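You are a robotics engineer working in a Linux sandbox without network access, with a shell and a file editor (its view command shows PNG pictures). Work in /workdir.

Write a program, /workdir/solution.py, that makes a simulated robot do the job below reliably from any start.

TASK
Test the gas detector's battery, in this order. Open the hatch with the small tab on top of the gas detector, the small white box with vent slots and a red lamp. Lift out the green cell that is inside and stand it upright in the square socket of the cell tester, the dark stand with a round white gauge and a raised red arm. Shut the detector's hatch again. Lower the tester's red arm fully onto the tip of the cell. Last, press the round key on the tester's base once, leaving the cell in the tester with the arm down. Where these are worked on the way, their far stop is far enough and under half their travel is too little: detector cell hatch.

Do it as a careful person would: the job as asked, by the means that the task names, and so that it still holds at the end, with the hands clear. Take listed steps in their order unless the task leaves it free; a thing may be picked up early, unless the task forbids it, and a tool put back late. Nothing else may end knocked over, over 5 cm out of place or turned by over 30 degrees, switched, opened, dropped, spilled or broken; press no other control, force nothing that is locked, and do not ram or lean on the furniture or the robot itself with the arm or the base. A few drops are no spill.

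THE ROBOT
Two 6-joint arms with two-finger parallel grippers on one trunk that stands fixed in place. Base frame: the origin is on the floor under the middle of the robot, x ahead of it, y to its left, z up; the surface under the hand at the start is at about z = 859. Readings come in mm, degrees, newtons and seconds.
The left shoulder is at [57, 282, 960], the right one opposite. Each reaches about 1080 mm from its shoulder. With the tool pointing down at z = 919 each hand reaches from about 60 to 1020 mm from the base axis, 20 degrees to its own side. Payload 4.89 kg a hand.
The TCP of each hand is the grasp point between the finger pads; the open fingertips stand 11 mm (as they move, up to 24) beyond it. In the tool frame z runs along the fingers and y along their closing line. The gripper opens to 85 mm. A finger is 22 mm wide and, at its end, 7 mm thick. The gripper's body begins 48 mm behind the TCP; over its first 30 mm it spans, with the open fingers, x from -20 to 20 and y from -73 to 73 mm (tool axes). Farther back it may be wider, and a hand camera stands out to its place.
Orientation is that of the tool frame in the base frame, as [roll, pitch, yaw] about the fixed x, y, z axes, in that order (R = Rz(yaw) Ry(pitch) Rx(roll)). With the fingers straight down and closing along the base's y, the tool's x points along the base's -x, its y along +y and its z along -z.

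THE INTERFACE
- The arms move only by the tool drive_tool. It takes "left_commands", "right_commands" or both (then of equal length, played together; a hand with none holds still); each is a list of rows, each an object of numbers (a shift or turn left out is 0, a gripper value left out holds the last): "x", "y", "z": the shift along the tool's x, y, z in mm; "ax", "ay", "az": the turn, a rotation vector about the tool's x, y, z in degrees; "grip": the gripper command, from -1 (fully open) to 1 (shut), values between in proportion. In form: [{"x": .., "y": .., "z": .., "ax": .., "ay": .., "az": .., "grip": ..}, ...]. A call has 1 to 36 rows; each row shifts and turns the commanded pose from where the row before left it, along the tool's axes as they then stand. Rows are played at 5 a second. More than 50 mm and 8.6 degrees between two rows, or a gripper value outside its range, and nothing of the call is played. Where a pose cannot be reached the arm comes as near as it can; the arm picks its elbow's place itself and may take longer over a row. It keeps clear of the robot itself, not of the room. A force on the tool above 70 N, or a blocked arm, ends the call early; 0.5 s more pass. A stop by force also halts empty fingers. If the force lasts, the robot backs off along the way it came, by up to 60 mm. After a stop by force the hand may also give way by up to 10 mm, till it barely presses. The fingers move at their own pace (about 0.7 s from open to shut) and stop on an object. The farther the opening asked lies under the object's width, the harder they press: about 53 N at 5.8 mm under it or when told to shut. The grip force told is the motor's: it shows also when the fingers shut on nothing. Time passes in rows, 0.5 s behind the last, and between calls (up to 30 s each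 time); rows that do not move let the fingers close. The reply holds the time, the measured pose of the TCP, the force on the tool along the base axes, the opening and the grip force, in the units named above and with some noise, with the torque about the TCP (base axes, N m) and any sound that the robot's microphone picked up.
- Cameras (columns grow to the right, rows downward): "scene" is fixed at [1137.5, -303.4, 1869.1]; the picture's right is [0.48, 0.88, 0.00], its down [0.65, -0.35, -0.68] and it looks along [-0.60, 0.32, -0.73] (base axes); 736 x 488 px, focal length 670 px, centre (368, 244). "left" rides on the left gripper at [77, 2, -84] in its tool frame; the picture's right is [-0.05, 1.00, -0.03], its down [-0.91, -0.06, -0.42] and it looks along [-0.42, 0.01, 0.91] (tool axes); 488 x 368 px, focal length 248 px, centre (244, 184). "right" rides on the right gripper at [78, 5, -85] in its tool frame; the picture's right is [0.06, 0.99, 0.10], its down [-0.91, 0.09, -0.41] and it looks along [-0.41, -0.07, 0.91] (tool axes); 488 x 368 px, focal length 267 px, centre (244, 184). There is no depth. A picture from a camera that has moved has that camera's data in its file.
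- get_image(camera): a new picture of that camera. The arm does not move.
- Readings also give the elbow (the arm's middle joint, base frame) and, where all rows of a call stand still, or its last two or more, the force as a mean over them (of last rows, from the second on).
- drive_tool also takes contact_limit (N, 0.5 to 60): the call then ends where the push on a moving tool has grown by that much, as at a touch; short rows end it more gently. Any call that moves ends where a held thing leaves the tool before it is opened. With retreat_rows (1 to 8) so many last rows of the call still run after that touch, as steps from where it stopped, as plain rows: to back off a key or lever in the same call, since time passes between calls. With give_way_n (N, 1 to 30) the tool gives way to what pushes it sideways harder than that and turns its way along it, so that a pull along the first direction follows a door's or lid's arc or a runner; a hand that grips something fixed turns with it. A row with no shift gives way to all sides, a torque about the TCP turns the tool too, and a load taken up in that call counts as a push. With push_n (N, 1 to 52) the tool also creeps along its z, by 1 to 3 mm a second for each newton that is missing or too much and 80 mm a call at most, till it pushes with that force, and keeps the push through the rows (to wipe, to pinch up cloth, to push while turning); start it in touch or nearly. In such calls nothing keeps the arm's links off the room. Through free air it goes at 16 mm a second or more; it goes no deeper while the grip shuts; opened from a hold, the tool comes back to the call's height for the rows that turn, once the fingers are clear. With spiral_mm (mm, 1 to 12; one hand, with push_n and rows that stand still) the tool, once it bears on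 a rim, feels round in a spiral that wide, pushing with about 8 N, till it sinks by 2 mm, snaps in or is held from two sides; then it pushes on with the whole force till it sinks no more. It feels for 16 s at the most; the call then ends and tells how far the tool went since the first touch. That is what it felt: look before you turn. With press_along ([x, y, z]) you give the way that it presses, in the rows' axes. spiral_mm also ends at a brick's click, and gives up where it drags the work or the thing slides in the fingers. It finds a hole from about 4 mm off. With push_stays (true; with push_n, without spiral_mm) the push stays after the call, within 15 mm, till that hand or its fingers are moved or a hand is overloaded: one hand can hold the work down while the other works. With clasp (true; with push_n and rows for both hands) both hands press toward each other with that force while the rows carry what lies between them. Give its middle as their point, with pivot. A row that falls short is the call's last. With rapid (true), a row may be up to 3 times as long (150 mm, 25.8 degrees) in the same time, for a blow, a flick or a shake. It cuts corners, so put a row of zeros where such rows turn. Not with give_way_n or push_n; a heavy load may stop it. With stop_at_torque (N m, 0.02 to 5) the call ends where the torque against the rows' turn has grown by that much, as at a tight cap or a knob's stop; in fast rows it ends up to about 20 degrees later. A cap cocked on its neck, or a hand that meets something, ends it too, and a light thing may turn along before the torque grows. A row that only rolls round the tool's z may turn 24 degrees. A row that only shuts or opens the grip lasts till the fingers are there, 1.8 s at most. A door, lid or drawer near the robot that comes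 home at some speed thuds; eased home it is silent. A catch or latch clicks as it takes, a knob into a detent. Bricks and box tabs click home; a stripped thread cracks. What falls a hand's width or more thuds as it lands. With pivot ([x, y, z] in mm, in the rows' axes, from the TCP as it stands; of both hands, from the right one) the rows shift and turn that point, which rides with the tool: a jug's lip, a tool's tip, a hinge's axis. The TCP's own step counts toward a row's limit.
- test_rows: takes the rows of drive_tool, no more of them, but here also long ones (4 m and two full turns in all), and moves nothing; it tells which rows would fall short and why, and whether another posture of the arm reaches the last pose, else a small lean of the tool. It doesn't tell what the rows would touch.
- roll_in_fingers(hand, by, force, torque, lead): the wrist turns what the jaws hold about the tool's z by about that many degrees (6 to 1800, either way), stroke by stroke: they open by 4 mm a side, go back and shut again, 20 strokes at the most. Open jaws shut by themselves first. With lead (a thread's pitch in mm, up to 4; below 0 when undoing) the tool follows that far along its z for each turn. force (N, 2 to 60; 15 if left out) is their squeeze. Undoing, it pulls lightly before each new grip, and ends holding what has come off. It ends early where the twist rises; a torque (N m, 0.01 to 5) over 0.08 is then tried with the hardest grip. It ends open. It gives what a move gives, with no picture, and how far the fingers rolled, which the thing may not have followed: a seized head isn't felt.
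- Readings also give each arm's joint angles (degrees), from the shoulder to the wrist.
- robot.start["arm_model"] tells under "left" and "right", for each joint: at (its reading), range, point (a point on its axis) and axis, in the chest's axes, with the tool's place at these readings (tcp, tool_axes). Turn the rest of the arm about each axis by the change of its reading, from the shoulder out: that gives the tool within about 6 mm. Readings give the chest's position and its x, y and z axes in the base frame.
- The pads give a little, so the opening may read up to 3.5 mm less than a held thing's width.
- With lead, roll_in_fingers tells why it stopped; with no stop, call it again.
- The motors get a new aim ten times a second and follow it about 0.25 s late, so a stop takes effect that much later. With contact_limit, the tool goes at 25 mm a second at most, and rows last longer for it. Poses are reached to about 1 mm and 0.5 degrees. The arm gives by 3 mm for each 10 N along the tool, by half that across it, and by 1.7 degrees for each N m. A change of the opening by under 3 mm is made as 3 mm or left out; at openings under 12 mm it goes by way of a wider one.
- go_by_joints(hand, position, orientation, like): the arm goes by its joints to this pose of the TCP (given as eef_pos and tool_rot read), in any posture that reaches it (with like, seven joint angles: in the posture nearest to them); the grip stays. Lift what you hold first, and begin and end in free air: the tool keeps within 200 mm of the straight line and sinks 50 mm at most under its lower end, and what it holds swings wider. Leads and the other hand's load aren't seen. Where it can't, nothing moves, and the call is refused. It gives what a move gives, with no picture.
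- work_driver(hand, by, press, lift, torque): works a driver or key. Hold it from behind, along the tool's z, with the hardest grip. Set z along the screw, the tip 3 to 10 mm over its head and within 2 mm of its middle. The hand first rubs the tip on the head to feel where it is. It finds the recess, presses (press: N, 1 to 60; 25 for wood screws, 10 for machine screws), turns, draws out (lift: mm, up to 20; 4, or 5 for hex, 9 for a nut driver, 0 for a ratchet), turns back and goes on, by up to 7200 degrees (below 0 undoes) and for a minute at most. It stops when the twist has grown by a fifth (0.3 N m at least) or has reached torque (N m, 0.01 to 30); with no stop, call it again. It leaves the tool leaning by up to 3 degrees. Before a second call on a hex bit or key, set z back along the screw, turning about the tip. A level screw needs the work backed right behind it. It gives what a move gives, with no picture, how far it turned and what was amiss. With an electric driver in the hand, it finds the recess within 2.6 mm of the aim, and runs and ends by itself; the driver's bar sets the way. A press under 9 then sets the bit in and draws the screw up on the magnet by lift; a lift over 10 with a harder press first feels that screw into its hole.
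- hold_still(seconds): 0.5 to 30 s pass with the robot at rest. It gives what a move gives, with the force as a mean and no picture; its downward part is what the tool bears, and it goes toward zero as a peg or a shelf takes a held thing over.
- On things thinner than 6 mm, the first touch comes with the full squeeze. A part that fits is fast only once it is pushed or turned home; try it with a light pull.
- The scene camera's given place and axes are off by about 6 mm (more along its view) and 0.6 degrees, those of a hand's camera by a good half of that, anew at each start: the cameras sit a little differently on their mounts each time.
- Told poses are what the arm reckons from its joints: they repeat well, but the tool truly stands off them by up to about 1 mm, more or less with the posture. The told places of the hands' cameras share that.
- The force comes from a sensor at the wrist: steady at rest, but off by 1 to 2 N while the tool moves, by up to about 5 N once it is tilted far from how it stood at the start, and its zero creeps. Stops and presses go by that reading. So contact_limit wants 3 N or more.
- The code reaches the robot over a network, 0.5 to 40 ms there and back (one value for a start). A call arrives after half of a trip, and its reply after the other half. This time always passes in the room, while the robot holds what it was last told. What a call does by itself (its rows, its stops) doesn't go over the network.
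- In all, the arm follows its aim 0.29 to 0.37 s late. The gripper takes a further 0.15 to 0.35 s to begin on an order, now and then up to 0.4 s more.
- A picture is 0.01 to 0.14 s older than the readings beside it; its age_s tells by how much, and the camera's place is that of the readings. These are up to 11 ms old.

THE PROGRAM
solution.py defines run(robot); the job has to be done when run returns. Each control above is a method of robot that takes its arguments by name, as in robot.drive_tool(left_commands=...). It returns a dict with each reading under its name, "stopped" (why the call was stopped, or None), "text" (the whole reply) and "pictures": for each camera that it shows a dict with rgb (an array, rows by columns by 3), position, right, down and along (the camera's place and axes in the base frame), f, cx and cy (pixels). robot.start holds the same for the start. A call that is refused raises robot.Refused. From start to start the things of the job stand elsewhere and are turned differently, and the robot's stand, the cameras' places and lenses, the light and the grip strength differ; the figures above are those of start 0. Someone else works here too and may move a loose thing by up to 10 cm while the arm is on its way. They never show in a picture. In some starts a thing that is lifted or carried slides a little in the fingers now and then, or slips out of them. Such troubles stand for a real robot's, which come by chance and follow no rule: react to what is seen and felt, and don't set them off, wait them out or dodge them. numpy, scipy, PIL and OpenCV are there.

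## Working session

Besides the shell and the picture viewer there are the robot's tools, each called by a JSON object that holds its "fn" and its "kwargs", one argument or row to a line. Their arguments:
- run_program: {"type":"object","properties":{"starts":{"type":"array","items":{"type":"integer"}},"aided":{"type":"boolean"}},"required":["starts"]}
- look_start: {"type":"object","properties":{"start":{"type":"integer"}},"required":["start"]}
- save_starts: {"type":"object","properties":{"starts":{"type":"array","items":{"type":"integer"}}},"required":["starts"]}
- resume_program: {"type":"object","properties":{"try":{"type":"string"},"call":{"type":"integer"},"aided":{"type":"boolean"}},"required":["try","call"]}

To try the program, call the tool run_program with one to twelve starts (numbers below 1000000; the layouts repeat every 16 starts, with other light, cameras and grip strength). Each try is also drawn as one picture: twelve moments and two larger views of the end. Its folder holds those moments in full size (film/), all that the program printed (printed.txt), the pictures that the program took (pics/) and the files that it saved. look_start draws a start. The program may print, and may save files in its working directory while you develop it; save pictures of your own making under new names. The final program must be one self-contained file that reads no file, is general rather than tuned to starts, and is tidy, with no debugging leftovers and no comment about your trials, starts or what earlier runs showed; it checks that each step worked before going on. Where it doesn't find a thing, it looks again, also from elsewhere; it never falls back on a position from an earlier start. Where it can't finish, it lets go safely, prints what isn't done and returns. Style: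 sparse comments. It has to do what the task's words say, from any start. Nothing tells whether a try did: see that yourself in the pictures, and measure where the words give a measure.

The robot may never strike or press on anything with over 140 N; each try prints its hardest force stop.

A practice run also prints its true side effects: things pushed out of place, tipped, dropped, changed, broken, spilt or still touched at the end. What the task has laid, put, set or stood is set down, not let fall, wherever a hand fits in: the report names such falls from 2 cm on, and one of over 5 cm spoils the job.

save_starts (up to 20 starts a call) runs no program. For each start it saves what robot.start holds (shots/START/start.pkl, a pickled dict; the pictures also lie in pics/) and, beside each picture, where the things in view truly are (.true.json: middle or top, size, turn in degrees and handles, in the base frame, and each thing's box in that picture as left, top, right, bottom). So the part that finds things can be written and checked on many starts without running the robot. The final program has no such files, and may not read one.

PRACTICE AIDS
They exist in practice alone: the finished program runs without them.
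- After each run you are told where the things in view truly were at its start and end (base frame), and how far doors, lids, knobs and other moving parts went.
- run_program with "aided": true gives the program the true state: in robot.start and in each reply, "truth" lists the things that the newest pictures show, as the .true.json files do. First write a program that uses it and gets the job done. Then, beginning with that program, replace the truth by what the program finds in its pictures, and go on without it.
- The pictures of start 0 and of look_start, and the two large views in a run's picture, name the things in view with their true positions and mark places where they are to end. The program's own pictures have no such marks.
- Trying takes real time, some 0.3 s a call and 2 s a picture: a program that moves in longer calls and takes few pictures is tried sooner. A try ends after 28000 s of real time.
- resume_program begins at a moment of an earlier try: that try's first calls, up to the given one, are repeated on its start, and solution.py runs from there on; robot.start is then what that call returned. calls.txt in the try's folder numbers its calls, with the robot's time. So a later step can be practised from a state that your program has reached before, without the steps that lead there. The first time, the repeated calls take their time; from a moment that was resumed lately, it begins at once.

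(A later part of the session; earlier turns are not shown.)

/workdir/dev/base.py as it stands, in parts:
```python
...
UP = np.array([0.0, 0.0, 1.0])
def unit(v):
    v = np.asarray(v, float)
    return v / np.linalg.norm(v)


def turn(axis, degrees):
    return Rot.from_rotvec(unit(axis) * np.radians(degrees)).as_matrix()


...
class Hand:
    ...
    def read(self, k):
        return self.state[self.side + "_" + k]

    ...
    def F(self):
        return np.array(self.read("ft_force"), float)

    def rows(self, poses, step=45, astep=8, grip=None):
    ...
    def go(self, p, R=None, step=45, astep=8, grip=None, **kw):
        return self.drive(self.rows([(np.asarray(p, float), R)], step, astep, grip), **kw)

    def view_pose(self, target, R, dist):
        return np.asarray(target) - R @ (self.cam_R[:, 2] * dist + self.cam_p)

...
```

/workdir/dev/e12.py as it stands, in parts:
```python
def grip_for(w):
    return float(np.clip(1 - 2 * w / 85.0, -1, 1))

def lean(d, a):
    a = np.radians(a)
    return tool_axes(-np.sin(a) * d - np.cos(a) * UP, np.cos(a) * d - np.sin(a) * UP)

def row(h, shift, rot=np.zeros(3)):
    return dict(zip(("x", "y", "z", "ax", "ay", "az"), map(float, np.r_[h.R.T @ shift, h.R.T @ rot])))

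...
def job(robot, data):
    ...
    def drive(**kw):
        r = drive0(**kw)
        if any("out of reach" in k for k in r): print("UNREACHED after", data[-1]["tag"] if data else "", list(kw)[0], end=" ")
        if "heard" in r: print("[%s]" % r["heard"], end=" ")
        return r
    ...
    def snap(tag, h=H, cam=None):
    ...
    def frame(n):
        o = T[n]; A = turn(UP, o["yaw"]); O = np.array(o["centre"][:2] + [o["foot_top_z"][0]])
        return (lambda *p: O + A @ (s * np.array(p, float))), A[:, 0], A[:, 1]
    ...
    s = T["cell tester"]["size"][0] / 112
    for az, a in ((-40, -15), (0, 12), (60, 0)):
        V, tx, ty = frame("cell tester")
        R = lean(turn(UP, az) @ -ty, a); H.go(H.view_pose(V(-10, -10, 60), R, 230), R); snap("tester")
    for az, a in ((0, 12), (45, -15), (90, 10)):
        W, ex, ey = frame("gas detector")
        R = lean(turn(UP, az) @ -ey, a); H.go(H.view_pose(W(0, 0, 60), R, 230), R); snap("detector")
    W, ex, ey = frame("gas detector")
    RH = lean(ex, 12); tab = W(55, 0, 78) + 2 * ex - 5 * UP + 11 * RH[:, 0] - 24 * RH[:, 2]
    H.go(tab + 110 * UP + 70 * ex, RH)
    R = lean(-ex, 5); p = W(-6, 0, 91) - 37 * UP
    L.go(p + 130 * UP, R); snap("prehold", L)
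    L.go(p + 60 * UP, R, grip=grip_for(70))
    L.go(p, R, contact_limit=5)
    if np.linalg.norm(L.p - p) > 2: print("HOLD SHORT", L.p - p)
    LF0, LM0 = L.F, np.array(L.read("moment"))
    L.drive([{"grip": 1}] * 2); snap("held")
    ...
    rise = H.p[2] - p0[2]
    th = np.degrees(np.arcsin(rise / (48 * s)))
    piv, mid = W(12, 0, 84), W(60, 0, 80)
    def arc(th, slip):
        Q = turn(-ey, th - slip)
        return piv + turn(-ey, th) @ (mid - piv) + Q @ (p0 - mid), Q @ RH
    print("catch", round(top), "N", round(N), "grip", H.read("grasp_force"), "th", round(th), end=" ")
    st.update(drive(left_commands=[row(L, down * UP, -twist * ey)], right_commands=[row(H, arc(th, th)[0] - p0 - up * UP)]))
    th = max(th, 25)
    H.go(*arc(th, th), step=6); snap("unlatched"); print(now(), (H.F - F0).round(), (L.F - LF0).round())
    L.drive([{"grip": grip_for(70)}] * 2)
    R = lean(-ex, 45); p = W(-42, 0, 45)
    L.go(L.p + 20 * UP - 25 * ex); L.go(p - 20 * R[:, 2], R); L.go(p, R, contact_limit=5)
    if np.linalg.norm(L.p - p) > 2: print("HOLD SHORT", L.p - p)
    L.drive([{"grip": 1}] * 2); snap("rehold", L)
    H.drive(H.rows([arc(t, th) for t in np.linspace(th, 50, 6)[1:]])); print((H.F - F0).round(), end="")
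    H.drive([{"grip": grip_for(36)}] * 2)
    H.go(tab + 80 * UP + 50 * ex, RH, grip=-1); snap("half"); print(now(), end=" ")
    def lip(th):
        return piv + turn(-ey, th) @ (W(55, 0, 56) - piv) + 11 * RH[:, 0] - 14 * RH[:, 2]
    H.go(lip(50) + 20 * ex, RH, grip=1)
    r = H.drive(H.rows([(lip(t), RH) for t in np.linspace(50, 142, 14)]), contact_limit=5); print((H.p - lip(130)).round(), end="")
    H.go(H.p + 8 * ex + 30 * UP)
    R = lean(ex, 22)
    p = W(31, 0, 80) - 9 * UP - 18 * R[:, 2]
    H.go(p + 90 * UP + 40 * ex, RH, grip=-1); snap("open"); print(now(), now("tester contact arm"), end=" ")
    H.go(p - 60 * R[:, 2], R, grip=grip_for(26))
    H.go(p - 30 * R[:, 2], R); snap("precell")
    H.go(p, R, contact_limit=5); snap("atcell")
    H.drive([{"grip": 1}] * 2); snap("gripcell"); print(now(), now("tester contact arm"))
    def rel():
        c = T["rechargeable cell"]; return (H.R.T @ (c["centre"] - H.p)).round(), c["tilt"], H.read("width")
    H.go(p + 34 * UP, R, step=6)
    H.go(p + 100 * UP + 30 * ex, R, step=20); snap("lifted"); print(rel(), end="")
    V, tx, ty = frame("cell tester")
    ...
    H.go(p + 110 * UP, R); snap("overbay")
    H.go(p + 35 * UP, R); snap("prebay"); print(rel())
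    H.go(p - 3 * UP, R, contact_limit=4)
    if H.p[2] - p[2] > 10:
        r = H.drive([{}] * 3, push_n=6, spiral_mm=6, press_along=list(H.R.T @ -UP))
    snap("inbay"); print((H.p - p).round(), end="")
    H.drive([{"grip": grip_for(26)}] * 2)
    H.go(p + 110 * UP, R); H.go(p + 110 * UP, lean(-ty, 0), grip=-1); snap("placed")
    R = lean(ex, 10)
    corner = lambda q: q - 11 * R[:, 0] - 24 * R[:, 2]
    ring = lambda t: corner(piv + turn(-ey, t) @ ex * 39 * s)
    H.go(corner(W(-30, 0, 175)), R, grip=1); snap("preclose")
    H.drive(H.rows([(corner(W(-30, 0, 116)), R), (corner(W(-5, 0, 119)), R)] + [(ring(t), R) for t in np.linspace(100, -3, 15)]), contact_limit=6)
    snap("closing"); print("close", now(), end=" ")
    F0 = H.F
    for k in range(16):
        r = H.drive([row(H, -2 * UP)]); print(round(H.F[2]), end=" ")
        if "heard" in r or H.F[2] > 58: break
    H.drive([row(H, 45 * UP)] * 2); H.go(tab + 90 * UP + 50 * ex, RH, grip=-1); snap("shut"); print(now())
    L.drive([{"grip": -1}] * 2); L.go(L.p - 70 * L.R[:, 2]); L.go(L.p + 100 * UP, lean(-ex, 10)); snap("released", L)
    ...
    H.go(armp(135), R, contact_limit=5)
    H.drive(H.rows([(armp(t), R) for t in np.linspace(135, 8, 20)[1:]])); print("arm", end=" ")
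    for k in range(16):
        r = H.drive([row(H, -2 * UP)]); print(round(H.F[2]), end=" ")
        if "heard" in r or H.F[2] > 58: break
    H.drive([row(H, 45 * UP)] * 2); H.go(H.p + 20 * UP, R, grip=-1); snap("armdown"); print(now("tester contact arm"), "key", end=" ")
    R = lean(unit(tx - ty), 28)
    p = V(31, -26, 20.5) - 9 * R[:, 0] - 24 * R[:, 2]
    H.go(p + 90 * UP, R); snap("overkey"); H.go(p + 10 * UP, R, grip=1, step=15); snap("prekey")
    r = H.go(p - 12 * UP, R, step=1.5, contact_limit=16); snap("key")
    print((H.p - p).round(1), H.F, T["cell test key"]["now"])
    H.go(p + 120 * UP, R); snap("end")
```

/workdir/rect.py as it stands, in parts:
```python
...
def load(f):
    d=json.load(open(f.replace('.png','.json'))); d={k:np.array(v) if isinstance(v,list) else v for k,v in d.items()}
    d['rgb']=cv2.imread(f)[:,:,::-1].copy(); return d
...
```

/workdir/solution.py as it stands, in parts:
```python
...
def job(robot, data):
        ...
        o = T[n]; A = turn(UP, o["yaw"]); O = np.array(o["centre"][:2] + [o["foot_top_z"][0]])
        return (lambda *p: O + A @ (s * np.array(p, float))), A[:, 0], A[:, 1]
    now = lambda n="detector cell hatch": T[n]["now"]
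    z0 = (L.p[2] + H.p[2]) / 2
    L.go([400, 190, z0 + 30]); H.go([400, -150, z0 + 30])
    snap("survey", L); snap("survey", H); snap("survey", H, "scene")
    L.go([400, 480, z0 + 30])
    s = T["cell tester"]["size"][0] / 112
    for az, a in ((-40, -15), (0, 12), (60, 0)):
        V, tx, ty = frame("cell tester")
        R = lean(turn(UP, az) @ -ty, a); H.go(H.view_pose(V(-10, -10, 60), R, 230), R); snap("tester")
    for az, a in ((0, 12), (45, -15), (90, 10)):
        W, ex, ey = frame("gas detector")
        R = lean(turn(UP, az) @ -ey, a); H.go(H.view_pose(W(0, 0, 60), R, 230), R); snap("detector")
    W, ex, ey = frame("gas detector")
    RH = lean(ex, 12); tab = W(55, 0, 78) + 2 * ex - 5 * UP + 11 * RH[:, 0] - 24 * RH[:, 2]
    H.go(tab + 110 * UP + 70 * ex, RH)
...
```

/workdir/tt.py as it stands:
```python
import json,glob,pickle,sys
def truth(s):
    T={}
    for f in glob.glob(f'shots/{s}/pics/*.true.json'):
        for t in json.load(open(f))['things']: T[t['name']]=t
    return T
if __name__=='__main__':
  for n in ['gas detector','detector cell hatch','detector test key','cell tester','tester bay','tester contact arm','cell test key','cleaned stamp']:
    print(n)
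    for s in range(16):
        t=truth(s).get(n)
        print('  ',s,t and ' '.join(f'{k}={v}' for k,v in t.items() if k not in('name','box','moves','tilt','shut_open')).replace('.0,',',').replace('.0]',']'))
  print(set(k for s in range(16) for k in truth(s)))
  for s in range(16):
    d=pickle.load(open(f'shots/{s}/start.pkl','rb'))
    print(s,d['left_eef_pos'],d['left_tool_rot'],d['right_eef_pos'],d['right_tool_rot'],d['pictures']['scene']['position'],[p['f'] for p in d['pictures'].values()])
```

View /workdir/pics/a.png

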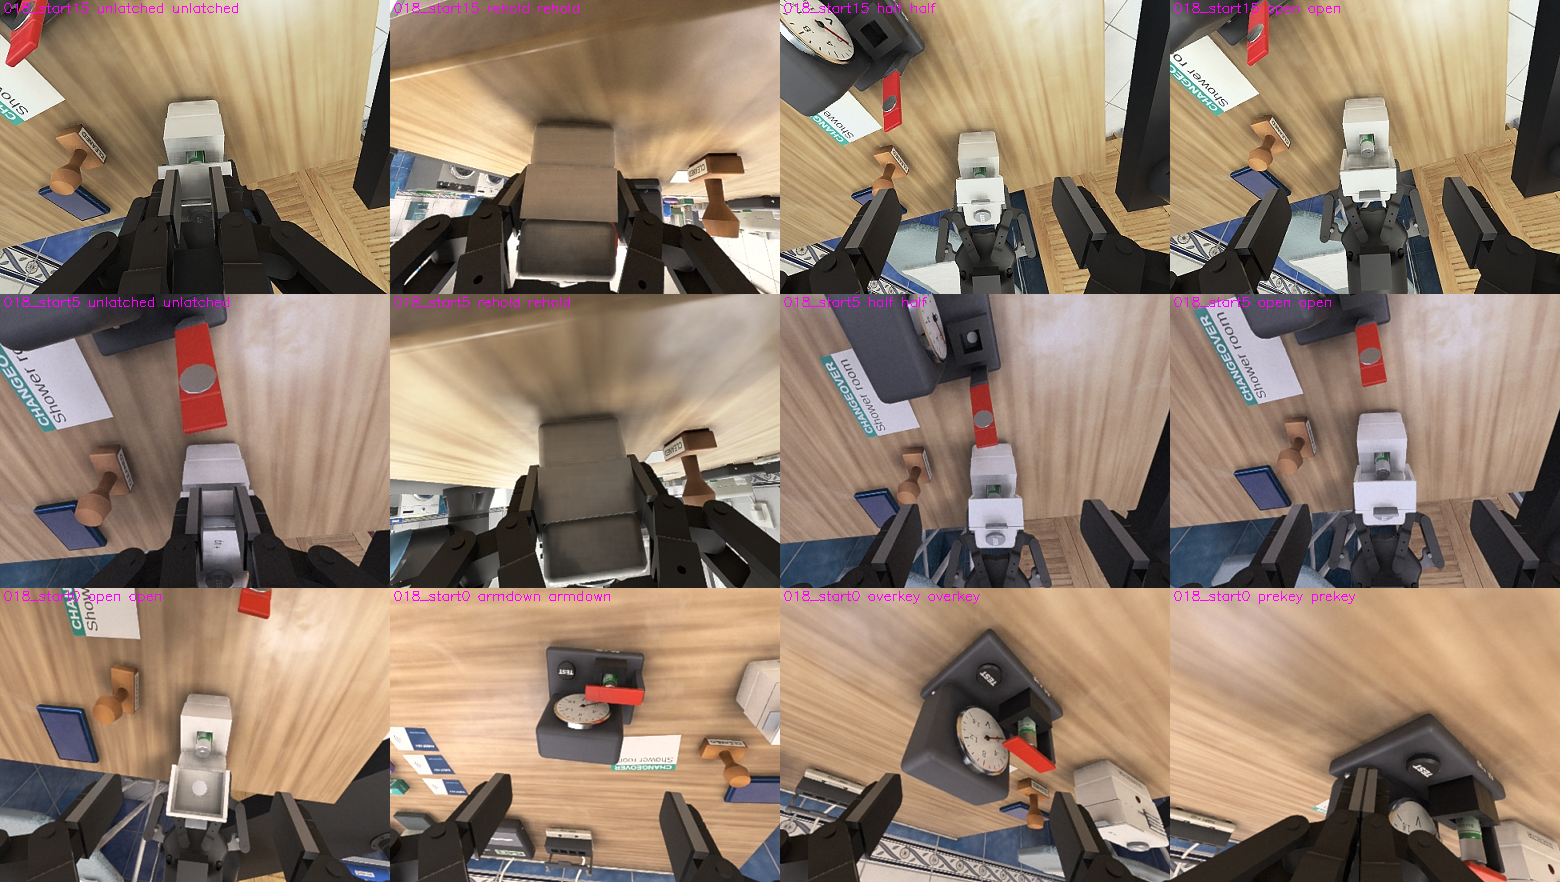

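View /workdir/runs/018_start0/film.png

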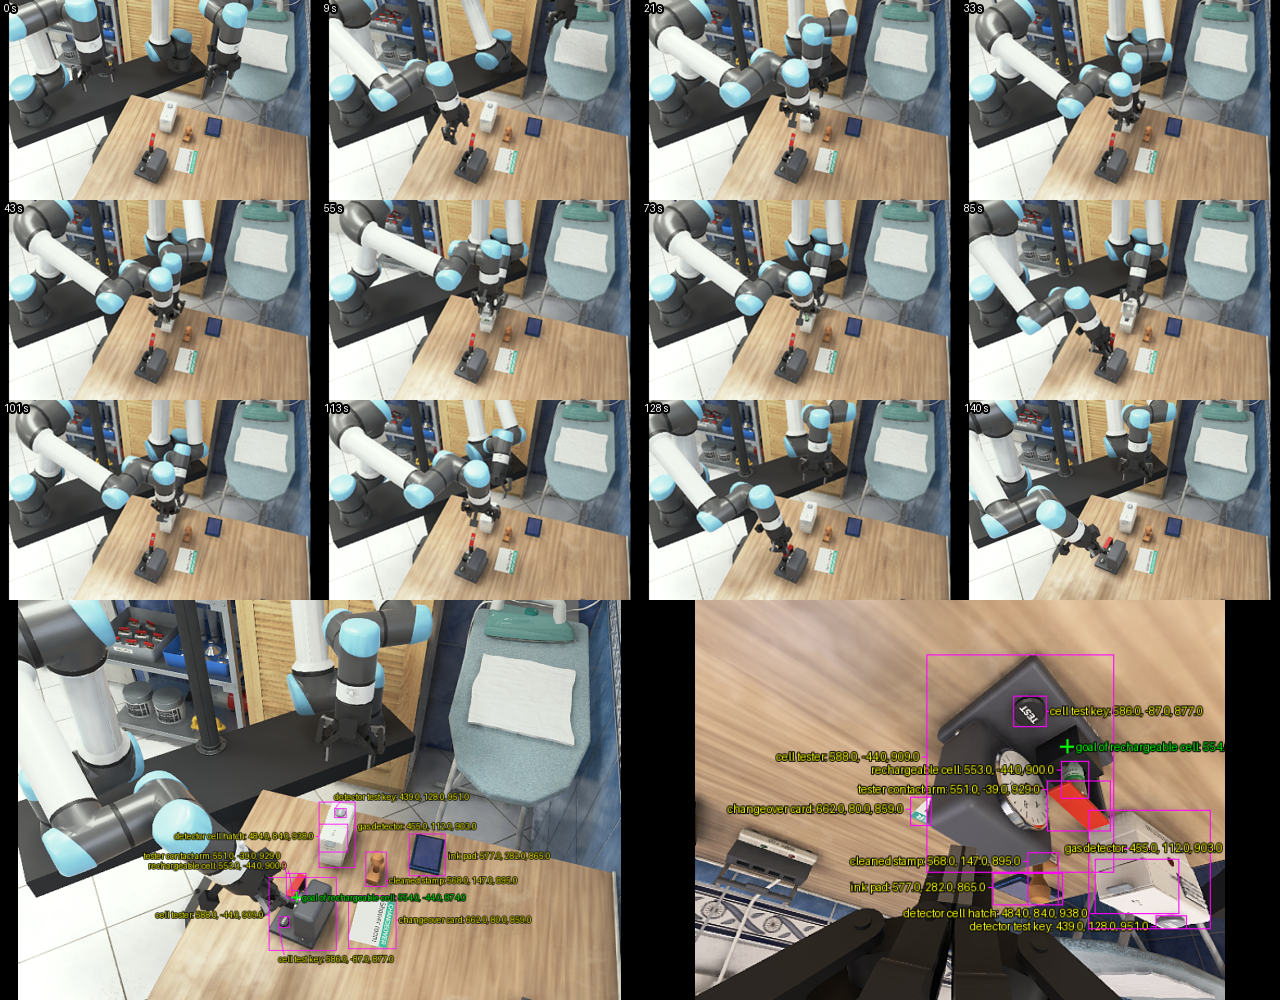

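```bash
cd /workdir && python - <<'EOF'
s=open('dev/e12.py').read()
s=s.replace("+ 2 * ex - 5 * UP + 11","+ 1.5 * ex - 8 * UP + 11")
a=s.index("    th = max(th, 25)"); b=s.index("    R = lean(ex, 22)")
s=s[:a]+'''    if th < 16: H.go(*arc(16, 16), step=6)
    print((H.F - F0).round(), (L.F - LF0).round(), end=" ")
    H.drive([{"grip": grip_for(36)}] * 2); H.go(H.p + 14 * ex + 14 * UP)
    H.go(tab + 70 * UP + 45 * ex, RH, grip=-1); snap("unlatched"); print(now())
    L.drive([{"grip": grip_for(70)}] * 2)
    R = lean(-ex, 45); p = W(-42, 0, 45)
    L.go(L.p + 20 * UP - 25 * ex); L.go(p - 20 * R[:, 2], R); L.go(p, R, contact_limit=5)
    if np.linalg.norm(L.p - p) > 2: print("HOLD SHORT", L.p - p)
    L.drive([{"grip": 1}] * 2); snap("rehold")
    for goal, ln in ((75, 12), (131, 22)):
        W, ex, ey = frame("gas detector"); piv = W(12, 0, 84)
        th = now(); R = lean(ex, ln)
        at = lambda t, x, z: piv + turn(-ey, t) @ (W(x, 0, z) - piv)
        rel = th + ln; sg = 1 if rel < 90 else -1
        p = at(th, 57, 80 - 4 * np.tan(np.radians(90 - 45 * sg - rel))) + sg * 11 * R[:, 0] - 24 * R[:, 2]
        out = lambda t: unit(turn(-ey, t) @ ex - R[:, 2])
        H.go(p + 25 * out(th), R, grip=grip_for(36)); snap("pretab")
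        H.go(p, R, contact_limit=5); F0 = H.F
        H.drive([{"grip": 1}] * 2)
        H.drive(H.rows([(p + at(t, 61, 80) - at(th, 61, 80), R) for t in np.linspace(th, goal, 12)[1:]])); print((H.F - F0).round(), H.read("width"), end="")
        H.drive([{"grip": grip_for(36)}] * 2); H.go(H.p - 30 * R[:, 2])
        H.go(tab + 80 * UP + 20 * ex, RH, grip=-1); snap("swung"); print(now(), end=" ")
'''+s[b:]
a=s.index('    H.go(p + 90 * UP, R); snap("overkey")')
s=s[:a]+'''    H.go(p + 110 * UP, R, grip=1); snap("overkey"); H.go(p + 10 * UP, R); snap("prekey")
    H.go(p + 2 * UP, R)
    for k in range(16):
        r = H.drive([row(H, -1.5 * UP)]); print(round(H.F[2]), end=" ")
        if "heard" in r or H.F[2] > 58: break
    snap("key"); print(T["cell test key"]["now"], end=" ")
    H.drive([row(H, -1.5 * UP)]); snap("key")
    print((H.p - p).round(1), H.F, T["cell test key"]["now"])
    H.go(p + 120 * UP, R); snap("end")
'''
s=s.replace('    H.go(p + 90 * UP + 40 * ex, RH, grip=-1); snap("open"); print(now(), now("tester contact arm"), end=" ")\n','')
s=s.replace("    H.go(p - 60 * R[:, 2], R, grip=grip_for(26))","    H.go(p - 85 * R[:, 2], R, grip=grip_for(26))")
s=s.replace("corner(W(-30, 0, 175))","corner(W(-30, 0, 155))").replace("    R = lean(ex, 10)\n","    R = turn(ex, 15) @ lean(ex, 10)\n")
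open('dev/e13.py','w').write(s)
EOF
cat dev/base.py dev/e13.py > solution.py
```

```text
(no output)
```

{"fn": "run_program", "kwargs": {
  "starts": [15,7,5,13],
  "aided": true
}}

```text
start 15: the program ran to its end; ended at 159 s after 141 calls; force stops 0; side effects: none; picture: runs/019_start15/film.png
truly, at the start (base frame, mm): detector cell hatch middle [436.0, 124.0, 944.0], turned to -0.0 degrees (shut 0.0, open 130.0); tester bay top [474.0, -30.0, 887.0], turned -79.0 degrees; tester contact arm middle [466.0, 7.0, 958.0], turned to 111.8 degrees (shut 0.0, open 120.0); cell test key middle [483.0, -76.0, 891.0], slid to -0.0 (shut 0.0, open 3.0); detector test key middle [451.0, 179.0, 956.0], slid to -0.0 (shut 0.0, open 3.0); cell tester middle [500.0, -43.0, 919.0], turned -79.0 degrees; door key card middle [579.0, -347.0, 875.0], turned -89.0 degrees; gas detector middle [446.0, 159.0, 913.0], turned -105.0 degrees; door key card middle [640.0, -346.0, 875.0], turned -85.0 degrees; ink pad middle [642.0, 205.0, 879.0], turned -85.0 degrees; cleaned stamp middle [562.0, 121.0, 906.0], turned -92.0 degrees; door key card middle [701.0, -344.0, 875.0], turned -87.0 degrees; changeover card middle [586.0, 24.0, 874.0], turned -84.0 degrees; wrapped lavender soap middle [585.0, -444.0, 882.0], turned -87.0 degrees; wrapped lavender soap middle [642.0, -442.0, 882.0], turned -85.0 degrees; guest shower gel bottle middle [587.0, -502.0, 915.0], turned -88.0 degrees
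truly, at the end (base frame, mm): detector cell hatch middle [437.0, 122.0, 944.0], turned to -0.0 degrees (shut 0.0, open 130.0); rechargeable cell middle [474.0, -29.0, 911.0], turned 10.0 degrees; tester bay top [473.0, -29.0, 887.0], turned -80.0 degrees; tester contact arm middle [472.0, -24.0, 937.0], turned to -0.0 degrees (shut 0.0, open 120.0); cell test key middle [482.0, -75.0, 891.0], slid to -0.0 (shut 0.0, open 3.0); detector test key middle [451.0, 177.0, 956.0], slid to -0.0 (shut 0.0, open 3.0); cell tester middle [500.0, -42.0, 919.0], turned -80.0 degrees; gas detector middle [446.0, 157.0, 913.0], turned -104.0 degrees; changeover card middle [586.0, 24.0, 874.0], turned -84.0 degrees; cleaned stamp middle [562.0, 121.0, 906.0], turned -92.0 degrees; ink pad middle [642.0, 205.0, 879.0], turned -85.0 degrees; door key card middle [579.0, -347.0, 875.0], turned -89.0 degrees; shampoo drawer middle [496.0, 32.0, 720.0], slid to 0.0 (shut 0.0, open 346.0); door key card middle [640.0, -346.0, 875.0], turned -85.0 degrees; door key card middle [701.0, -344.0, 875.0], turned -87.0 degrees; charger contact bar middle [850.0, -103.0, 940.0], turned to -0.0 degrees (shut 0.0, open 110.0)
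truly, parts that move: detector cell hatch turns from 0 (shut) to 130 (open) degrees: -0 at the start, -0 to 127.8 on the way, -0 at the end; tester contact arm turns from 0 (shut) to 120 (open) degrees: 111.8 at the start, 0 to 117.2 on the way, -0 at the end; cell test key slides from 0 (shut) to 3 (open) mm: -0 at the start, -0 to 2.8 on the way, -0 at the end; detector test key slides from 0 (shut) to 3 (open) mm: -0 at the start, -0 to -0 on the way, -0 at the end; shampoo drawer slides from 0 (shut) to 346 (open) mm: 0 at the start, 0 to 0 on the way, 0 at the end; charger contact bar turns from 0 (shut) to 110 (open) degrees: -0 at the start, -0 to -0 on the way, -0 at the end; soaps drawer slides from 0 (shut) to 346 (open) mm: 0 at the start, 0 to 0 on the way, 0 at the end
catch 46 N 47 grip 43.8 th 48 [-4. -8.  2.] [5. 8. 3.] MOVED unlatched gas detector [ 0. -2.  4.  0.]
45.2
MOVED rehold gas detector [ 1.  1. -4.  1.]
[-3. -3. -2.] 18.872.9 [-0. -4.  3.] 18.8127.8 127.8 111.8
(array([ 5., -1., 32.]), 0, 13.2)(array([ 5., -0., 32.]), 0, 13.2)
STOP  [0. 0. 1.]STOP  close 4.9 5 8 13 14 19 23 27 30 34 36 40 44 48 52 56 [click] 56 -0.0
arm 1 [click] 1 0.0 key 1 [click] 1 2.2 [-0.  -0.6 -1.7] [-0.8 -0.8  3.9] 2.8

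start 7: the program ran to its end; ended at 143 s after 139 calls; force stops 0; side effects: none; picture: runs/019_start7/film.png
truly, at the start (base frame, mm): detector cell hatch middle [779.0, 101.0, 1051.0], turned to -0.0 degrees (shut 0.0, open 130.0); tester bay top [756.0, -61.0, 988.0], turned -100.0 degrees; tester contact arm middle [764.0, -17.0, 1065.0], turned to 120.0 degrees (shut 0.0, open 120.0); cell test key middle [747.0, -113.0, 992.0], slid to -0.0 (shut 0.0, open 3.0); cell tester middle [779.0, -85.0, 1023.0], turned -100.0 degrees
truly, at the end (base frame, mm): detector cell hatch middle [781.0, 123.0, 1090.0], turned to 100.7 degrees (shut 0.0, open 130.0); rechargeable cell middle [779.0, 109.0, 1031.0], turned 83.0 degrees; tester bay top [756.0, -61.0, 988.0], turned -100.0 degrees; tester contact arm middle [757.0, -55.0, 1043.0], turned to -0.0 degrees (shut 0.0, open 120.0); cell test key middle [747.0, -112.0, 992.0], slid to -0.0 (shut 0.0, open 3.0); detector test key middle [786.0, 163.0, 1065.0], slid to -0.0 (shut 0.0, open 3.0); cell tester middle [779.0, -85.0, 1023.0], turned -100.0 degrees; gas detector middle [783.0, 140.0, 1017.0], turned -97.0 degrees; changeover card middle [904.0, -35.0, 974.0], turned -91.0 degrees; cleaned stamp middle [890.0, 75.0, 1009.0], turned -99.0 degrees; ink pad middle [994.0, 157.0, 979.0], turned -92.0 degrees; shampoo drawer middle [802.0, -13.0, 802.0], slid to 0.0 (shut 0.0, open 399.0); door key card middle [844.0, -444.0, 974.0], turned -96.0 degrees; door key card middle [912.0, -451.0, 974.0], turned -93.0 degrees
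truly, parts that move: detector cell hatch turns from 0 (shut) to 130 (open) degrees: -0 at the start, -0 to 100.7 on the way, 100.7 at the end; tester contact arm turns from 0 (shut) to 120 (open) degrees: 120 at the start, -0 to 120 on the way, -0 at the end; cell test key slides from 0 (shut) to 3 (open) mm: -0 at the start, -0 to 3.1 on the way, -0 at the end; detector test key slides from 0 (shut) to 3 (open) mm: -0 at the start, -0 to -0 on the way, -0 at the end; shampoo drawer slides from 0 (shut) to 399 (open) mm: 0 at the start, 0 to 0 on the way, 0 at the end
UNREACHED after survey right_commands UNREACHED after tester right_commands UNREACHED after detector right_commands UNREACHED after detector right_commands catch 28 N 34 grip 74.6 th 22 [ 3.  1. -1.] [-3. -0.  5.] 15.9
UNREACHED after pretab right_commands [ 2. -1. -8.] 20.7UNREACHED after pretab right_commands 44.1 UNREACHED after pretab right_commands [  1. -13.   6.] 20.7UNREACHED after pretab right_commands 89.9 STOP  96.0 120.0
(array([ 13.,   0., 139.]), 0, 0.0)(array([ 19., 172.,  49.]), 0, 0.0)
[ 0.  0. -3.]UNREACHED after placed right_commands UNREACHED after preclose right_commands close 100.7 0 0 0 0 0 0 0 0 0 0 1 0 0 0 1 1 UNREACHED after closing right_commands 100.7
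arm 3 6 8 11 14 14 [click] 17 -0.0 key 0 [click] 1 1.9 [-0.7 -0.4 -2.2] [ 0.  -0.5  2.1] 3.1

start 5: the program ran to its end; ended at 140 s after 126 calls; force stops 0; side effects: none; picture: runs/019_start5/film.png
truly, at the start (base frame, mm): detector cell hatch middle [454.0, 77.0, 905.0], turned to -0.0 degrees (shut 0.0, open 130.0); tester bay top [458.0, -69.0, 847.0], turned -84.0 degrees; tester contact arm middle [453.0, -27.0, 919.0], turned to 120.0 degrees (shut 0.0, open 120.0); cell test key middle [463.0, -117.0, 850.0], slid to -0.0 (shut 0.0, open 3.0); detector test key middle [457.0, 135.0, 918.0], slid to -0.0 (shut 0.0, open 3.0); gas detector middle [456.0, 114.0, 874.0], turned -94.0 degrees; cleaned stamp middle [553.0, 78.0, 866.0], turned -92.0 degrees; ink pad middle [639.0, 165.0, 839.0], turned -85.0 degrees; changeover card middle [578.0, -22.0, 833.0], turned -84.0 degrees; cell tester middle [484.0, -85.0, 879.0], turned -84.0 degrees; door key card middle [569.0, -406.0, 834.0], turned -89.0 degrees; door key card middle [632.0, -404.0, 834.0], turned -86.0 degrees; door key card middle [699.0, -403.0, 834.0], turned -88.0 degrees; wrapped lavender soap middle [574.0, -505.0, 841.0], turned -87.0 degrees
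truly, at the end (base frame, mm): detector cell hatch middle [453.0, 74.0, 905.0], turned to -0.0 degrees (shut 0.0, open 130.0); rechargeable cell middle [457.0, -68.0, 871.0], turned 29.0 degrees; tester bay top [457.0, -68.0, 847.0], turned -84.0 degrees; tester contact arm middle [456.0, -62.0, 898.0], turned to -0.0 degrees (shut 0.0, open 120.0); cell test key middle [462.0, -116.0, 850.0], slid to -0.0 (shut 0.0, open 3.0); detector test key middle [458.0, 133.0, 918.0], slid to -0.0 (shut 0.0, open 3.0); cell tester middle [483.0, -84.0, 879.0], turned -84.0 degrees; gas detector middle [456.0, 112.0, 874.0], turned -94.0 degrees; changeover card middle [578.0, -22.0, 833.0], turned -84.0 degrees; cleaned stamp middle [553.0, 78.0, 866.0], turned -92.0 degrees; ink pad middle [639.0, 165.0, 839.0], turned -85.0 degrees; shampoo drawer middle [481.0, -13.0, 686.0], slid to 0.0 (shut 0.0, open 371.0); door key card middle [569.0, -406.0, 834.0], turned -89.0 degrees; door key card middle [632.0, -404.0, 834.0], turned -86.0 degrees; door key card middle [699.0, -403.0, 834.0], turned -88.0 degrees; charger contact bar middle [860.0, -155.0, 901.0], turned to -0.0 degrees (shut 0.0, open 110.0)
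truly, parts that move: detector cell hatch turns from 0 (shut) to 130 (open) degrees: -0 at the start, -0 to 127.4 on the way, -0 at the end; tester contact arm turns from 0 (shut) to 120 (open) degrees: 120 at the start, -0 to 120 on the way, -0 at the end; cell test key slides from 0 (shut) to 3 (open) mm: -0 at the start, -0 to 2.9 on the way, -0 at the end; detector test key slides from 0 (shut) to 3 (open) mm: -0 at the start, -0 to -0 on the way, -0 at the end; charger contact bar turns from 0 (shut) to 110 (open) degrees: -0 at the start, -0 to -0 on the way, -0 at the end; soaps drawer slides from 0 (shut) to 371 (open) mm: 0 at the start, 0 to 0 on the way, 0 at the end; shampoo drawer slides from 0 (shut) to 371 (open) mm: 0 at the start, 0 to 0 on the way, 0 at the end
catch 22 N 34 grip 85.4 th 12 [ 2. -1. -8.] [-2.  0.  4.] 9.8
[ 1. -6. -6.] 19.270.8 [-1. -7.  6.] 19.2127.3 127.3 120.0
(array([ 5., -0., 31.]), 2, 13.5)(array([ 6., -0., 33.]), 0, 13.5)
STOP  [0. 0. 1.]STOP  close 4.6 5 8 10 16 19 23 [click] 24 -0.0
arm 4 6 6 [click] 10 -0.0 key 1 [click] 2 2.1 [ 0.5 -0.4 -1.5] [1.2 1.4 2.7] 2.9

start 13: the program ran to its end; ended at 148 s after 126 calls; force stops 1, the hardest at 70 N; side effects: none; picture: runs/019_start13/film.png
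truly, at the start (base frame, mm): detector cell hatch middle [363.0, 131.0, 861.0], turned to -0.0 degrees (shut 0.0, open 130.0); tester bay top [381.0, 0.0, 805.0], turned -82.0 degrees; tester contact arm middle [376.0, 39.0, 874.0], turned to 115.8 degrees (shut 0.0, open 120.0); cell test key middle [387.0, -45.0, 808.0], slid to -0.0 (shut 0.0, open 3.0); cell tester middle [407.0, -14.0, 836.0], turned -82.0 degrees; charger contact bar middle [759.0, -91.0, 857.0], turned to -0.0 degrees (shut 0.0, open 110.0); changeover card middle [498.0, 37.0, 792.0], turned -84.0 degrees; cell charger middle [762.0, -91.0, 810.0], turned -87.0 degrees; door key card middle [549.0, -329.0, 792.0], turned -86.0 degrees; door key card middle [610.0, -328.0, 792.0], turned -88.0 degrees; door key card middle [489.0, -330.0, 792.0], turned -89.0 degrees; cleaned stamp middle [475.0, 132.0, 823.0], turned -92.0 degrees; ink pad middle [555.0, 216.0, 798.0], turned -85.0 degrees; cell charger plug middle [903.0, -58.0, 956.0], turned -87.0 degrees; card write key middle [732.0, -328.0, 828.0], slid to -0.0 (shut 0.0, open 3.0); key card coder middle [771.0, -275.0, 808.0], turned -87.0 degrees
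truly, at the end (base frame, mm): detector cell hatch middle [362.0, 128.0, 861.0], turned to -0.0 degrees (shut 0.0, open 130.0); rechargeable cell middle [380.0, 2.0, 828.0], turned 7.0 degrees; tester bay top [381.0, 2.0, 805.0], turned -83.0 degrees; tester contact arm middle [380.0, 8.0, 854.0], turned to -0.0 degrees (shut 0.0, open 120.0); cell test key middle [387.0, -44.0, 808.0], slid to -0.0 (shut 0.0, open 3.0); detector test key middle [377.0, 183.0, 873.0], slid to -0.0 (shut 0.0, open 3.0); cell tester middle [406.0, -12.0, 836.0], turned -83.0 degrees; gas detector middle [372.0, 163.0, 831.0], turned -105.0 degrees; changeover card middle [498.0, 37.0, 792.0], turned -84.0 degrees; cleaned stamp middle [475.0, 132.0, 823.0], turned -92.0 degrees; ink pad middle [555.0, 216.0, 798.0], turned -85.0 degrees; shampoo drawer middle [409.0, 45.0, 651.0], slid to 0.0 (shut 0.0, open 344.0); door key card middle [489.0, -330.0, 792.0], turned -89.0 degrees; charger contact bar middle [759.0, -91.0, 857.0], turned to -0.0 degrees (shut 0.0, open 110.0); cell charger middle [762.0, -91.0, 810.0], turned -87.0 degrees; wrapped lavender soap middle [494.0, -426.0, 799.0], turned -87.0 degrees
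truly, parts that move: detector cell hatch turns from 0 (shut) to 130 (open) degrees: -0 at the start, -0 to 130 on the way, -0 at the end; tester contact arm turns from 0 (shut) to 120 (open) degrees: 115.8 at the start, -0 to 117.1 on the way, -0 at the end; cell test key slides from 0 (shut) to 3 (open) mm: -0 at the start, -0 to 2.5 on the way, -0 at the end; charger contact bar turns from 0 (shut) to 110 (open) degrees: -0 at the start, -0 to -0 on the way, -0 at the end; card write key slides from 0 (shut) to 3 (open) mm: -0 at the start, -0 to -0 on the way, -0 at the end; detector test key slides from 0 (shut) to 3 (open) mm: -0 at the start, -0 to -0 on the way, -0 at the end; shampoo drawer slides from 0 (shut) to 344 (open) mm: 0 at the start, 0 to 0 on the way, 0 at the end; soaps drawer slides from 0 (shut) to 344 (open) mm: 0 at the start, 0 to 0 on the way, 0 at the end
stopped in row 1 (left hand): the force on the tool passed its limit at 70 N (the readings are from after the stop); the commanded pose is now the measured one
catch 24 N 32 grip 66.9 th 15 [-1. -3.  8.] [  2.   4. -10.] MOVED unlatched gas detector [ 1.  0. 12.  0.]
5.0
MOVED rehold gas detector [ -2.  -2. -12.   0.]
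[-2. -4.  0.] 18.371.3 [-1. -1.  2.] 18.3130.0 126.9 115.8
(array([ 5.,  0., 31.]), 0, 13.3)(array([ 5.,  0., 31.]), 0, 13.3)
STOP  [0. 0. 0.]STOP  close 4.8 4 8 11 16 19 23 [click] 22 -0.0
arm 1 3 4 [click] 7 -0.0 key 0 [click] 1 1.8 [-0.6 -0.1 -1.7] [-0.8 -1.6  1.6] 2.5
```

```bash
cd /workdir && cat > /tmp/q.py <<'EOF'
import pickle,numpy as np,sys
sys.path.insert(0,'/workdir')
d=pickle.load(open('shots/7/start.pkl','rb'))
m=d['arm_model']['right']
print(m)
print({k:v for k,v in d.items() if 'chest' in k})
for s in range(16):
    d=pickle.load(open(f'shots/{s}/start.pkl','rb')); print(s,d['chest position'],end=' ')
D=pickle.load(open('runs/019_start7/data.pkl','rb'))
for x in D:
    if x['cam']=='right':
        w=x['p']-242*x['R'][:,2]; print(x['tag'],x['p'].round(),w.round(),end=' | ')
EOF
python /tmp/q.py; grep -n "reach" runs/019_start7/calls.txt | head -3; head -5 runs/019_start7/calls.txt
```

```text
{'at': [18.92, -3.19, 0.0, 81.37, 78.19, 90.02, 18.93], 'range': [[-170.0, 170.0], [-95.0, 112.0], [0.0, 0.0], [2.0, 164.0], [-66.0, 273.0], [-170.0, 170.0], [-175.0, 175.0]], 'point': [[60.0, -420.0, 0.0], [15.3, -289.5, 0.0], [15.3, -289.5, 0.0], [35.3, -421.1, 424.3], [398.3, -296.7, 504.6], [357.1, -176.5, 504.6], [451.8, -144.1, 404.6]], 'axis': [[0.0, 0.0, 1.0], [-0.3242, 0.946, 0.0], [0.0, 0.0, 0.0], [-0.3242, 0.946, 0.0], [0.3242, -0.946, 0.0], [-0.946, -0.3242, -0.0001], [0.0002, -0.0003, -1.0]], 'slides': [False, False, False, False, False, False, False], 'tcp': [451.8, -144.2, 262.6], 'tool_axes': [[-1.0, 0.0002, -0.0002], [0.0002, 1.0, -0.0003], [0.0002, -0.0003, -1.0]]}
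{'chest position': [-0.0, -0.1, 960.0], 'chest axes': [[1.0, -0.0004, 0.0], [0.0004, 1.0, 0.0], [0.0, 0.0, 1.0]]}
0 [-0.1, -0.1, 959.9] 1 [-0.1, 0.2, 960.2] 2 [-0.0, 0.1, 960.0] 3 [0.0, 0.0, 959.9] 4 [-0.1, -0.0, 960.0] 5 [-0.0, -0.1, 960.2] 6 [-0.1, 0.0, 960.1] 7 [-0.0, -0.1, 960.0] 8 [-0.0, -0.1, 959.9] 9 [0.0, 0.0, 960.1] 10 [-0.0, -0.2, 960.0] 11 [0.1, 0.1, 959.9] 12 [-0.0, 0.0, 960.0] 13 [0.0, -0.0, 960.0] 14 [-0.0, 0.0, 959.9] 15 [0.1, -0.1, 959.9] survey [ 400. -150. 1276.] [ 400. -150. 1518.] | tester [ 754.  -84. 1170.] [ 793. -130. 1404.] | tester [ 718.  -67. 1153.] [ 669.  -58. 1390.] | tester [ 755.  -95. 1163.] [ 755.  -96. 1405.] | detector [ 737.   83. 1155.] [ 697.   83. 1394.] | detector [ 737.   83. 1154.] [ 697.   83. 1393.] | detector [ 748.   85. 1154.] [ 712.   67. 1392.] | held [ 765.   -3. 1178.] [ 759.  -52. 1415.] | pretab [ 773.   58. 1093.] [ 767.    6. 1329.] | unlatched [ 768.   22. 1138.] [ 761.  -28. 1374.] | rehold [ 768.   22. 1138.] [ 761.  -28. 1374.] | pretab [ 772.   46. 1107.] [ 767.   -5. 1344.] | swung [ 770.   46. 1147.] [ 761.   -4. 1383.] | pretab [ 774.   59. 1131.] [ 764.  -31. 1356.] | swung [ 770.   46. 1147.] [ 763.   -6. 1383.] | precell [ 776.   87. 1093.] [ 764.   -3. 1317.] | atcell [ 776.   87. 1092.] [ 764.   -3. 1316.] | gripcell [ 776.   88. 1092.] [ 764.   -2. 1316.] | lifted [ 774.   70. 1165.] [ 763.  -19. 1389.] | overbay [ 749.  -60. 1158.] [ 659.  -44. 1382.] | prebay [ 748.  -60. 1083.] [ 659.  -44. 1308.] | inbay [ 749.  -59. 1045.] [ 660.  -44. 1270.] | placed [ 749.  -59. 1158.] [ 749.  -60. 1400.] | preclose [ 762.   48. 1158.] [ 723.   45. 1396.] | closing [ 766.   83. 1145.] [ 714.   73. 1382.] | shut [ 768.   17. 1158.] [ 761.  -34. 1395.] | prearm [ 762.   15. 1150.] [ 701.   26. 1384.] | armdown [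 749.  -69. 1171.] [ 687.  -60. 1404.] | overkey [ 744. -114. 1130.] [ 651. -177. 1344.] | prekey [ 744. -113. 1030.] [ 651. -180. 1244.] | key [ 743. -114. 1019.] [ 650. -181. 1232.] | key [ 743. -114. 1018.] [ 650. -181. 1231.] | end [ 744. -113. 1139.] [ 651. -176. 1353.] | 1 1.0 s drive_tool
2 2.0 s drive_tool
3 2.1 s get_image
4 2.1 s get_image
5 2.1 s get_image
```

```bash
cd /workdir && cat > /tmp/q.py <<'EOF'
import sys; sys.path.insert(0,'/workdir')
from tt import truth
import numpy as np
for s in range(16):
    T=truth(s+16); T.update(truth(s))
    p=T['detector cell hatch']['pivot']; t=T['cell tester']
    ax=T['detector cell hatch']['axis']
    print(s,p,round(np.degrees(np.arctan2(ax[0],-ax[1]))),round(np.hypot(p[0]-60,p[1]+420)),round(np.hypot(p[0]-60,p[1]-420)),t['centre'],t['yaw'],t['size'][0],T.get('changeover card',{}).get('yaw'))
EOF
python /tmp/q.py
```

```text
0 [462.0, 105.0, 947.0] -44 661 511 [622.0, -61.0, 909.0] -54.0 118.0 -43.0
1 [463.0, 151.0, 967.0] -72 699 485 [505.0, -55.0, 929.0] -108.0 115.0 -85.0
2 [441.0, 106.0, 919.0] -106 649 494 [467.0, -107.0, 884.0] -73.0 107.0 -86.0
3 [439.0, 12.0, 920.0] -90 575 557 [461.0, -193.0, 882.0] -78.0 117.0 None
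4 [432.0, 169.0, 987.0] -100 697 449 [478.0, -37.0, 949.0] -70.0 117.0 -84.0
5 [455.0, 103.0, 914.0] -93 655 506 [484.0, -85.0, 879.0] -84.0 108.0 -84.0
6 [622.0, 120.0, 943.0] -109 779 637 [648.0, -83.0, 905.0] -92.0 115.0 -90.0
7 [782.0, 129.0, 1061.0] -97 907 778 [779.0, -85.0, 1023.0] -100.0 117.0 NoneTraceback (most recent call last):
  File "/tmp/q.py", line 6, in <module>
    p=T['detector cell hatch']['pivot']; t=T['cell tester']
                                           ~^^^^^^^^^^^^^^^
KeyError: 'cell tester'
```

```bash
cd /workdir && python - <<'EOF'
s=open('dev/e13.py').read()
a=s.index("    for az, a in ((-40, -15)"); 
s=s[:a]+'''    def look(tag, target, R0, dist):
        axis = np.cross(UP, np.array([60, -420, 0]) - target)
        for extra in (0, 8, 16, 24, 32, 40):
            R = turn(axis, extra) @ R0; p = H.view_pose(target, R, dist)
            if "every row" in robot.test_rows(right_commands=H.rows([(p, R)], 400, 90))["text"]: break
        H.go(p, R, grip=-1)
        if H.read("width") < 84: H.drive([{"grip": -1}])
        snap(tag)
    def look_det(tag, views=((-45, 0), (0, 12))):
        for az, a in views:
            W, ex, ey = frame("gas detector"); look(tag, W(15, 0, 65), lean(turn(UP, az) @ ex, a), 235)
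    def look_tes(tag, views=((45, 0), (0, 10))):
        for az, a in views:
            V, tx, ty = frame("cell tester"); look(tag, V(-10, -10, 60), lean(turn(UP, az) @ -ty, a), 225)
    look_tes("tester", ((-40, -15), (0, 12), (60, 0)))
    look_det("detector", ((-90, 12), (-45, -10), (0, 12)))
    W, ex, ey = frame("gas detector")
    RH = lean(ex, 13); tab = W(55, 0, 78) + 1.5 * ex - 8 * UP + 11 * RH[:, 0] - 24 * RH[:, 2]
    H.go(tab + 70 * UP + 45 * ex, RH)
    R = lean(-ex, 5); p = W(12, 0, 91) - 20 * ex - 36 * UP
    L.go(p + 110 * UP, R); snap("prehold")
    L.go(p + 60 * UP, R, grip=grip_for(70))
    L.go(p, R, contact_limit=5)
    if np.linalg.norm(L.p - p) > 2: print("HOLD SHORT", L.p - p)
    LF0, LM0 = L.F, np.array(L.read("moment"))
    L.drive([{"grip": 1}] * 2); snap("held")
    H.go(tab + 25 * UP + 10 * ex, RH, grip=grip_for(36))
    H.go(tab, RH, contact_limit=5)
    F0, p0, q0 = H.F, H.p, L.p
    H.drive([{"grip": 1}] * 2)
    twist = top = ntop = 0
    for k in range(20):
        F, N = (F0 - H.F)[2], (L.F - LF0)[2]
        top = max(top, F); ntop = max(N, ntop)
        if H.p[2] - p0[2] > 10 and F < max(0.5 * top, 4): break
        d = np.clip((min(61, 1.15 * F + 4) - N) / 2.8, -12, 3)
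        t = 0.085 * (F + 3) - twist
        r = drive(left_commands=[row(L, -d * UP, t * ey)], right_commands=[row(H, 2 * UP)]); st.update(r)
        twist += t
        if r["stopped"]: print(r["stopped"][:90], F, N); twist = 0
    print("catch", round(top), "N", round(ntop), "grip", H.read("grasp_force"), L.read("grasp_force"), "sunk", (L.p - q0)[2].round(1), end=" ")
    for k in range(2):
        st.update(drive(left_commands=[row(L, (L.F - LF0) * [0.12, 0.12, 0.28], -twist * ey)], right_commands=[row(H, (H.F - F0) * [0.12, 0.12, 0.28])])); twist = 0
    print(round(H.p[2] - p0[2]), (H.F - F0).round(), (L.F - LF0).round(), end=" ")
    H.drive([{"grip": grip_for(36)}] * 2); H.go(H.p + 14 * ex + 14 * UP)
    H.go(tab + 70 * UP + 45 * ex, RH, grip=-1); snap("unlatched"); print(now(), end=" ")
    L.drive([{"grip": grip_for(70)}] * 2)
    R = lean(-ex, 45); p = W(-42, 0, 45)
    L.go(L.p + 20 * UP - 25 * ex); L.go(p - 20 * R[:, 2], R); L.go(p, R, contact_limit=5)
    if np.linalg.norm(L.p - p) > 2: print("HOLD SHORT", L.p - p)
    L.drive([{"grip": 1}] * 2); look_det("rehold")
    def swing(goal):
        W, ex, ey = frame("gas detector"); piv = W(12, 0, 84)
        th = now(); ln = lambda t: 12 + 0.22 * t
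        at = lambda t, x, z: piv + turn(-ey, t) @ (W(x, 0, z) - piv)
        R = lean(ex, ln(th)); rel = th + ln(th); sg = 1 if th + goal < 124 else -1
        p = at(th, 57, 80 - 4 * np.tan(np.radians(np.clip(90 - 45 * sg - rel, -45, 45)))) + sg * 11 * R[:, 0] - 24 * R[:, 2]
        H.go(p - 45 * R[:, 2], R, grip=grip_for(36))
        H.go(p + 20 * unit(turn(-ey, th) @ ex - R[:, 2]), R)
        H.go(p, R, contact_limit=5); F0 = H.F
        H.drive([{"grip": 1}] * 2)
        off = R.T @ (p - at(th, 61, 80))
        H.drive(H.rows([(at(t, 61, 80) + lean(ex, ln(t)) @ off, lean(ex, ln(t))) for t in np.linspace(th, goal, 12)[1:]])); print("F%d" % np.linalg.norm(H.F - F0), end=" ")
        H.drive([{"grip": grip_for(36)}] * 2); H.go(H.p + 20 * unit(turn(-ey, goal) @ ex - H.R[:, 2])); H.go(H.p + 20 * UP)
        look_det("swung"); print(now(), end=" ")
    swing(64); swing(134)
    W, ex, ey = frame("gas detector")
    R = lean(ex, 22)
    p = W(32, 0, 80) - 9 * UP - 18 * R[:, 2]
    H.go(p - 85 * R[:, 2], R, grip=grip_for(26))
    H.go(p - 30 * R[:, 2], R); snap("precell")
    H.go(p, R, contact_limit=5)
    H.drive([{"grip": 1}] * 2); snap("gripcell"); print(now(), now("tester contact arm"))
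    def rel():
        c = T["rechargeable cell"]; return "%s %s " % ((H.R.T @ (c["centre"] - H.p)).round().astype(int), c["tilt"])
    H.go(p + 34 * UP, R, step=6)
    H.go(p + 90 * UP + 30 * ex, R, step=20); snap("lifted"); print(rel(), end="")
    V, tx, ty = frame("cell tester")
    R = lean(-ty, 22)
    p = np.array(T["tester bay"]["top"]) + (50 * s - 9) * UP - 18 * R[:, 2] - 2 * ty
    H.go(p + 110 * UP, R); snap("overbay")
    H.go(p + 35 * UP, R); snap("prebay"); print(rel(), end="")
    H.go(p - 3 * UP, R, contact_limit=4)
    if H.p[2] - p[2] > 10:
        r = H.drive([{}] * 3, push_n=6, spiral_mm=6, press_along=list(H.R.T @ -UP))
    snap("inbay"); print((H.p - p).round(), end="")
    H.drive([{"grip": grip_for(26)}] * 2)
    H.go(p + 110 * UP, R); look_tes("placed")
    look_det("empty")
    swing(60); swing(5)
    R = lean(ex, 12); p = W(60, 0, 84) - 11 * R[:, 0] - 24 * R[:, 2]
    H.go(p + 50 * UP, R, grip=1); H.go(p + 8 * UP, R); H.go(p - 3 * UP, R, contact_limit=4); print("close", end=" ")
    for k in range(20):
        r = H.drive([row(H, -2 * UP)])
        if "heard" in r or H.F[2] > 62: break
    print(round(H.F[2]), end=" ")
    H.drive([row(H, 30 * UP)] * 2); look_det("shut"); print(now())
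    L.drive([{"grip": -1}] * 2); L.go(L.p - 70 * L.R[:, 2]); L.go(L.p + 100 * UP); snap("released")
    look_tes("prearm", ((0, 10),))
    V, tx, ty = frame("cell tester")
    R = lean(-ty, 15)
    def armp(a, r=48):
        a = np.radians(a)
        d = np.cos(a) * tx + np.sin(a) * UP; n = -np.sin(a) * tx + np.cos(a) * UP
        return V(-50, -26, 66.4) + r * s * d + 2 * n - 7 * tx - 24 * R[:, 2]
    H.go(armp(135) + 50 * UP, R, grip=1); H.drive([{"grip": 1}])
    H.go(armp(135), R, contact_limit=5)
    H.drive(H.rows([(armp(t), R) for t in np.linspace(135, 8, 20)[1:]])); print("arm", end=" ")
    for k in range(16):
        r = H.drive([row(H, -2 * UP)])
        if "heard" in r or H.F[2] > 58: break
    print(round(H.F[2]), end=" ")
    H.drive([row(H, 35 * UP)] * 2); look_tes("armdown"); print(now("tester contact arm"), "key", end=" ")
    V, tx, ty = frame("cell tester")
    R = lean(unit(tx - ty), 28)
    p = V(31, -26, 20.5) - 9 * R[:, 0] - 24 * R[:, 2]
    H.go(p + 110 * UP, R, grip=1); H.drive([{"grip": 1}]); H.go(p + 10 * UP, R); snap("prekey")
    H.go(p + 2 * UP, R)
    for k in range(16):
        r = H.drive([row(H, -1.5 * UP)])
        if "heard" in r or H.F[2] > 58: break
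    print(round(H.F[2]), end=" ")
    H.drive([row(H, -2 * UP)]); snap("key")
    print(T["cell test key"]["now"])
    H.go(p + 120 * UP, R); snap("end")
'''
open('dev/e14.py','w').write(s)
EOF
cat dev/base.py dev/e14.py > solution.py
```

```text
(no output)
```

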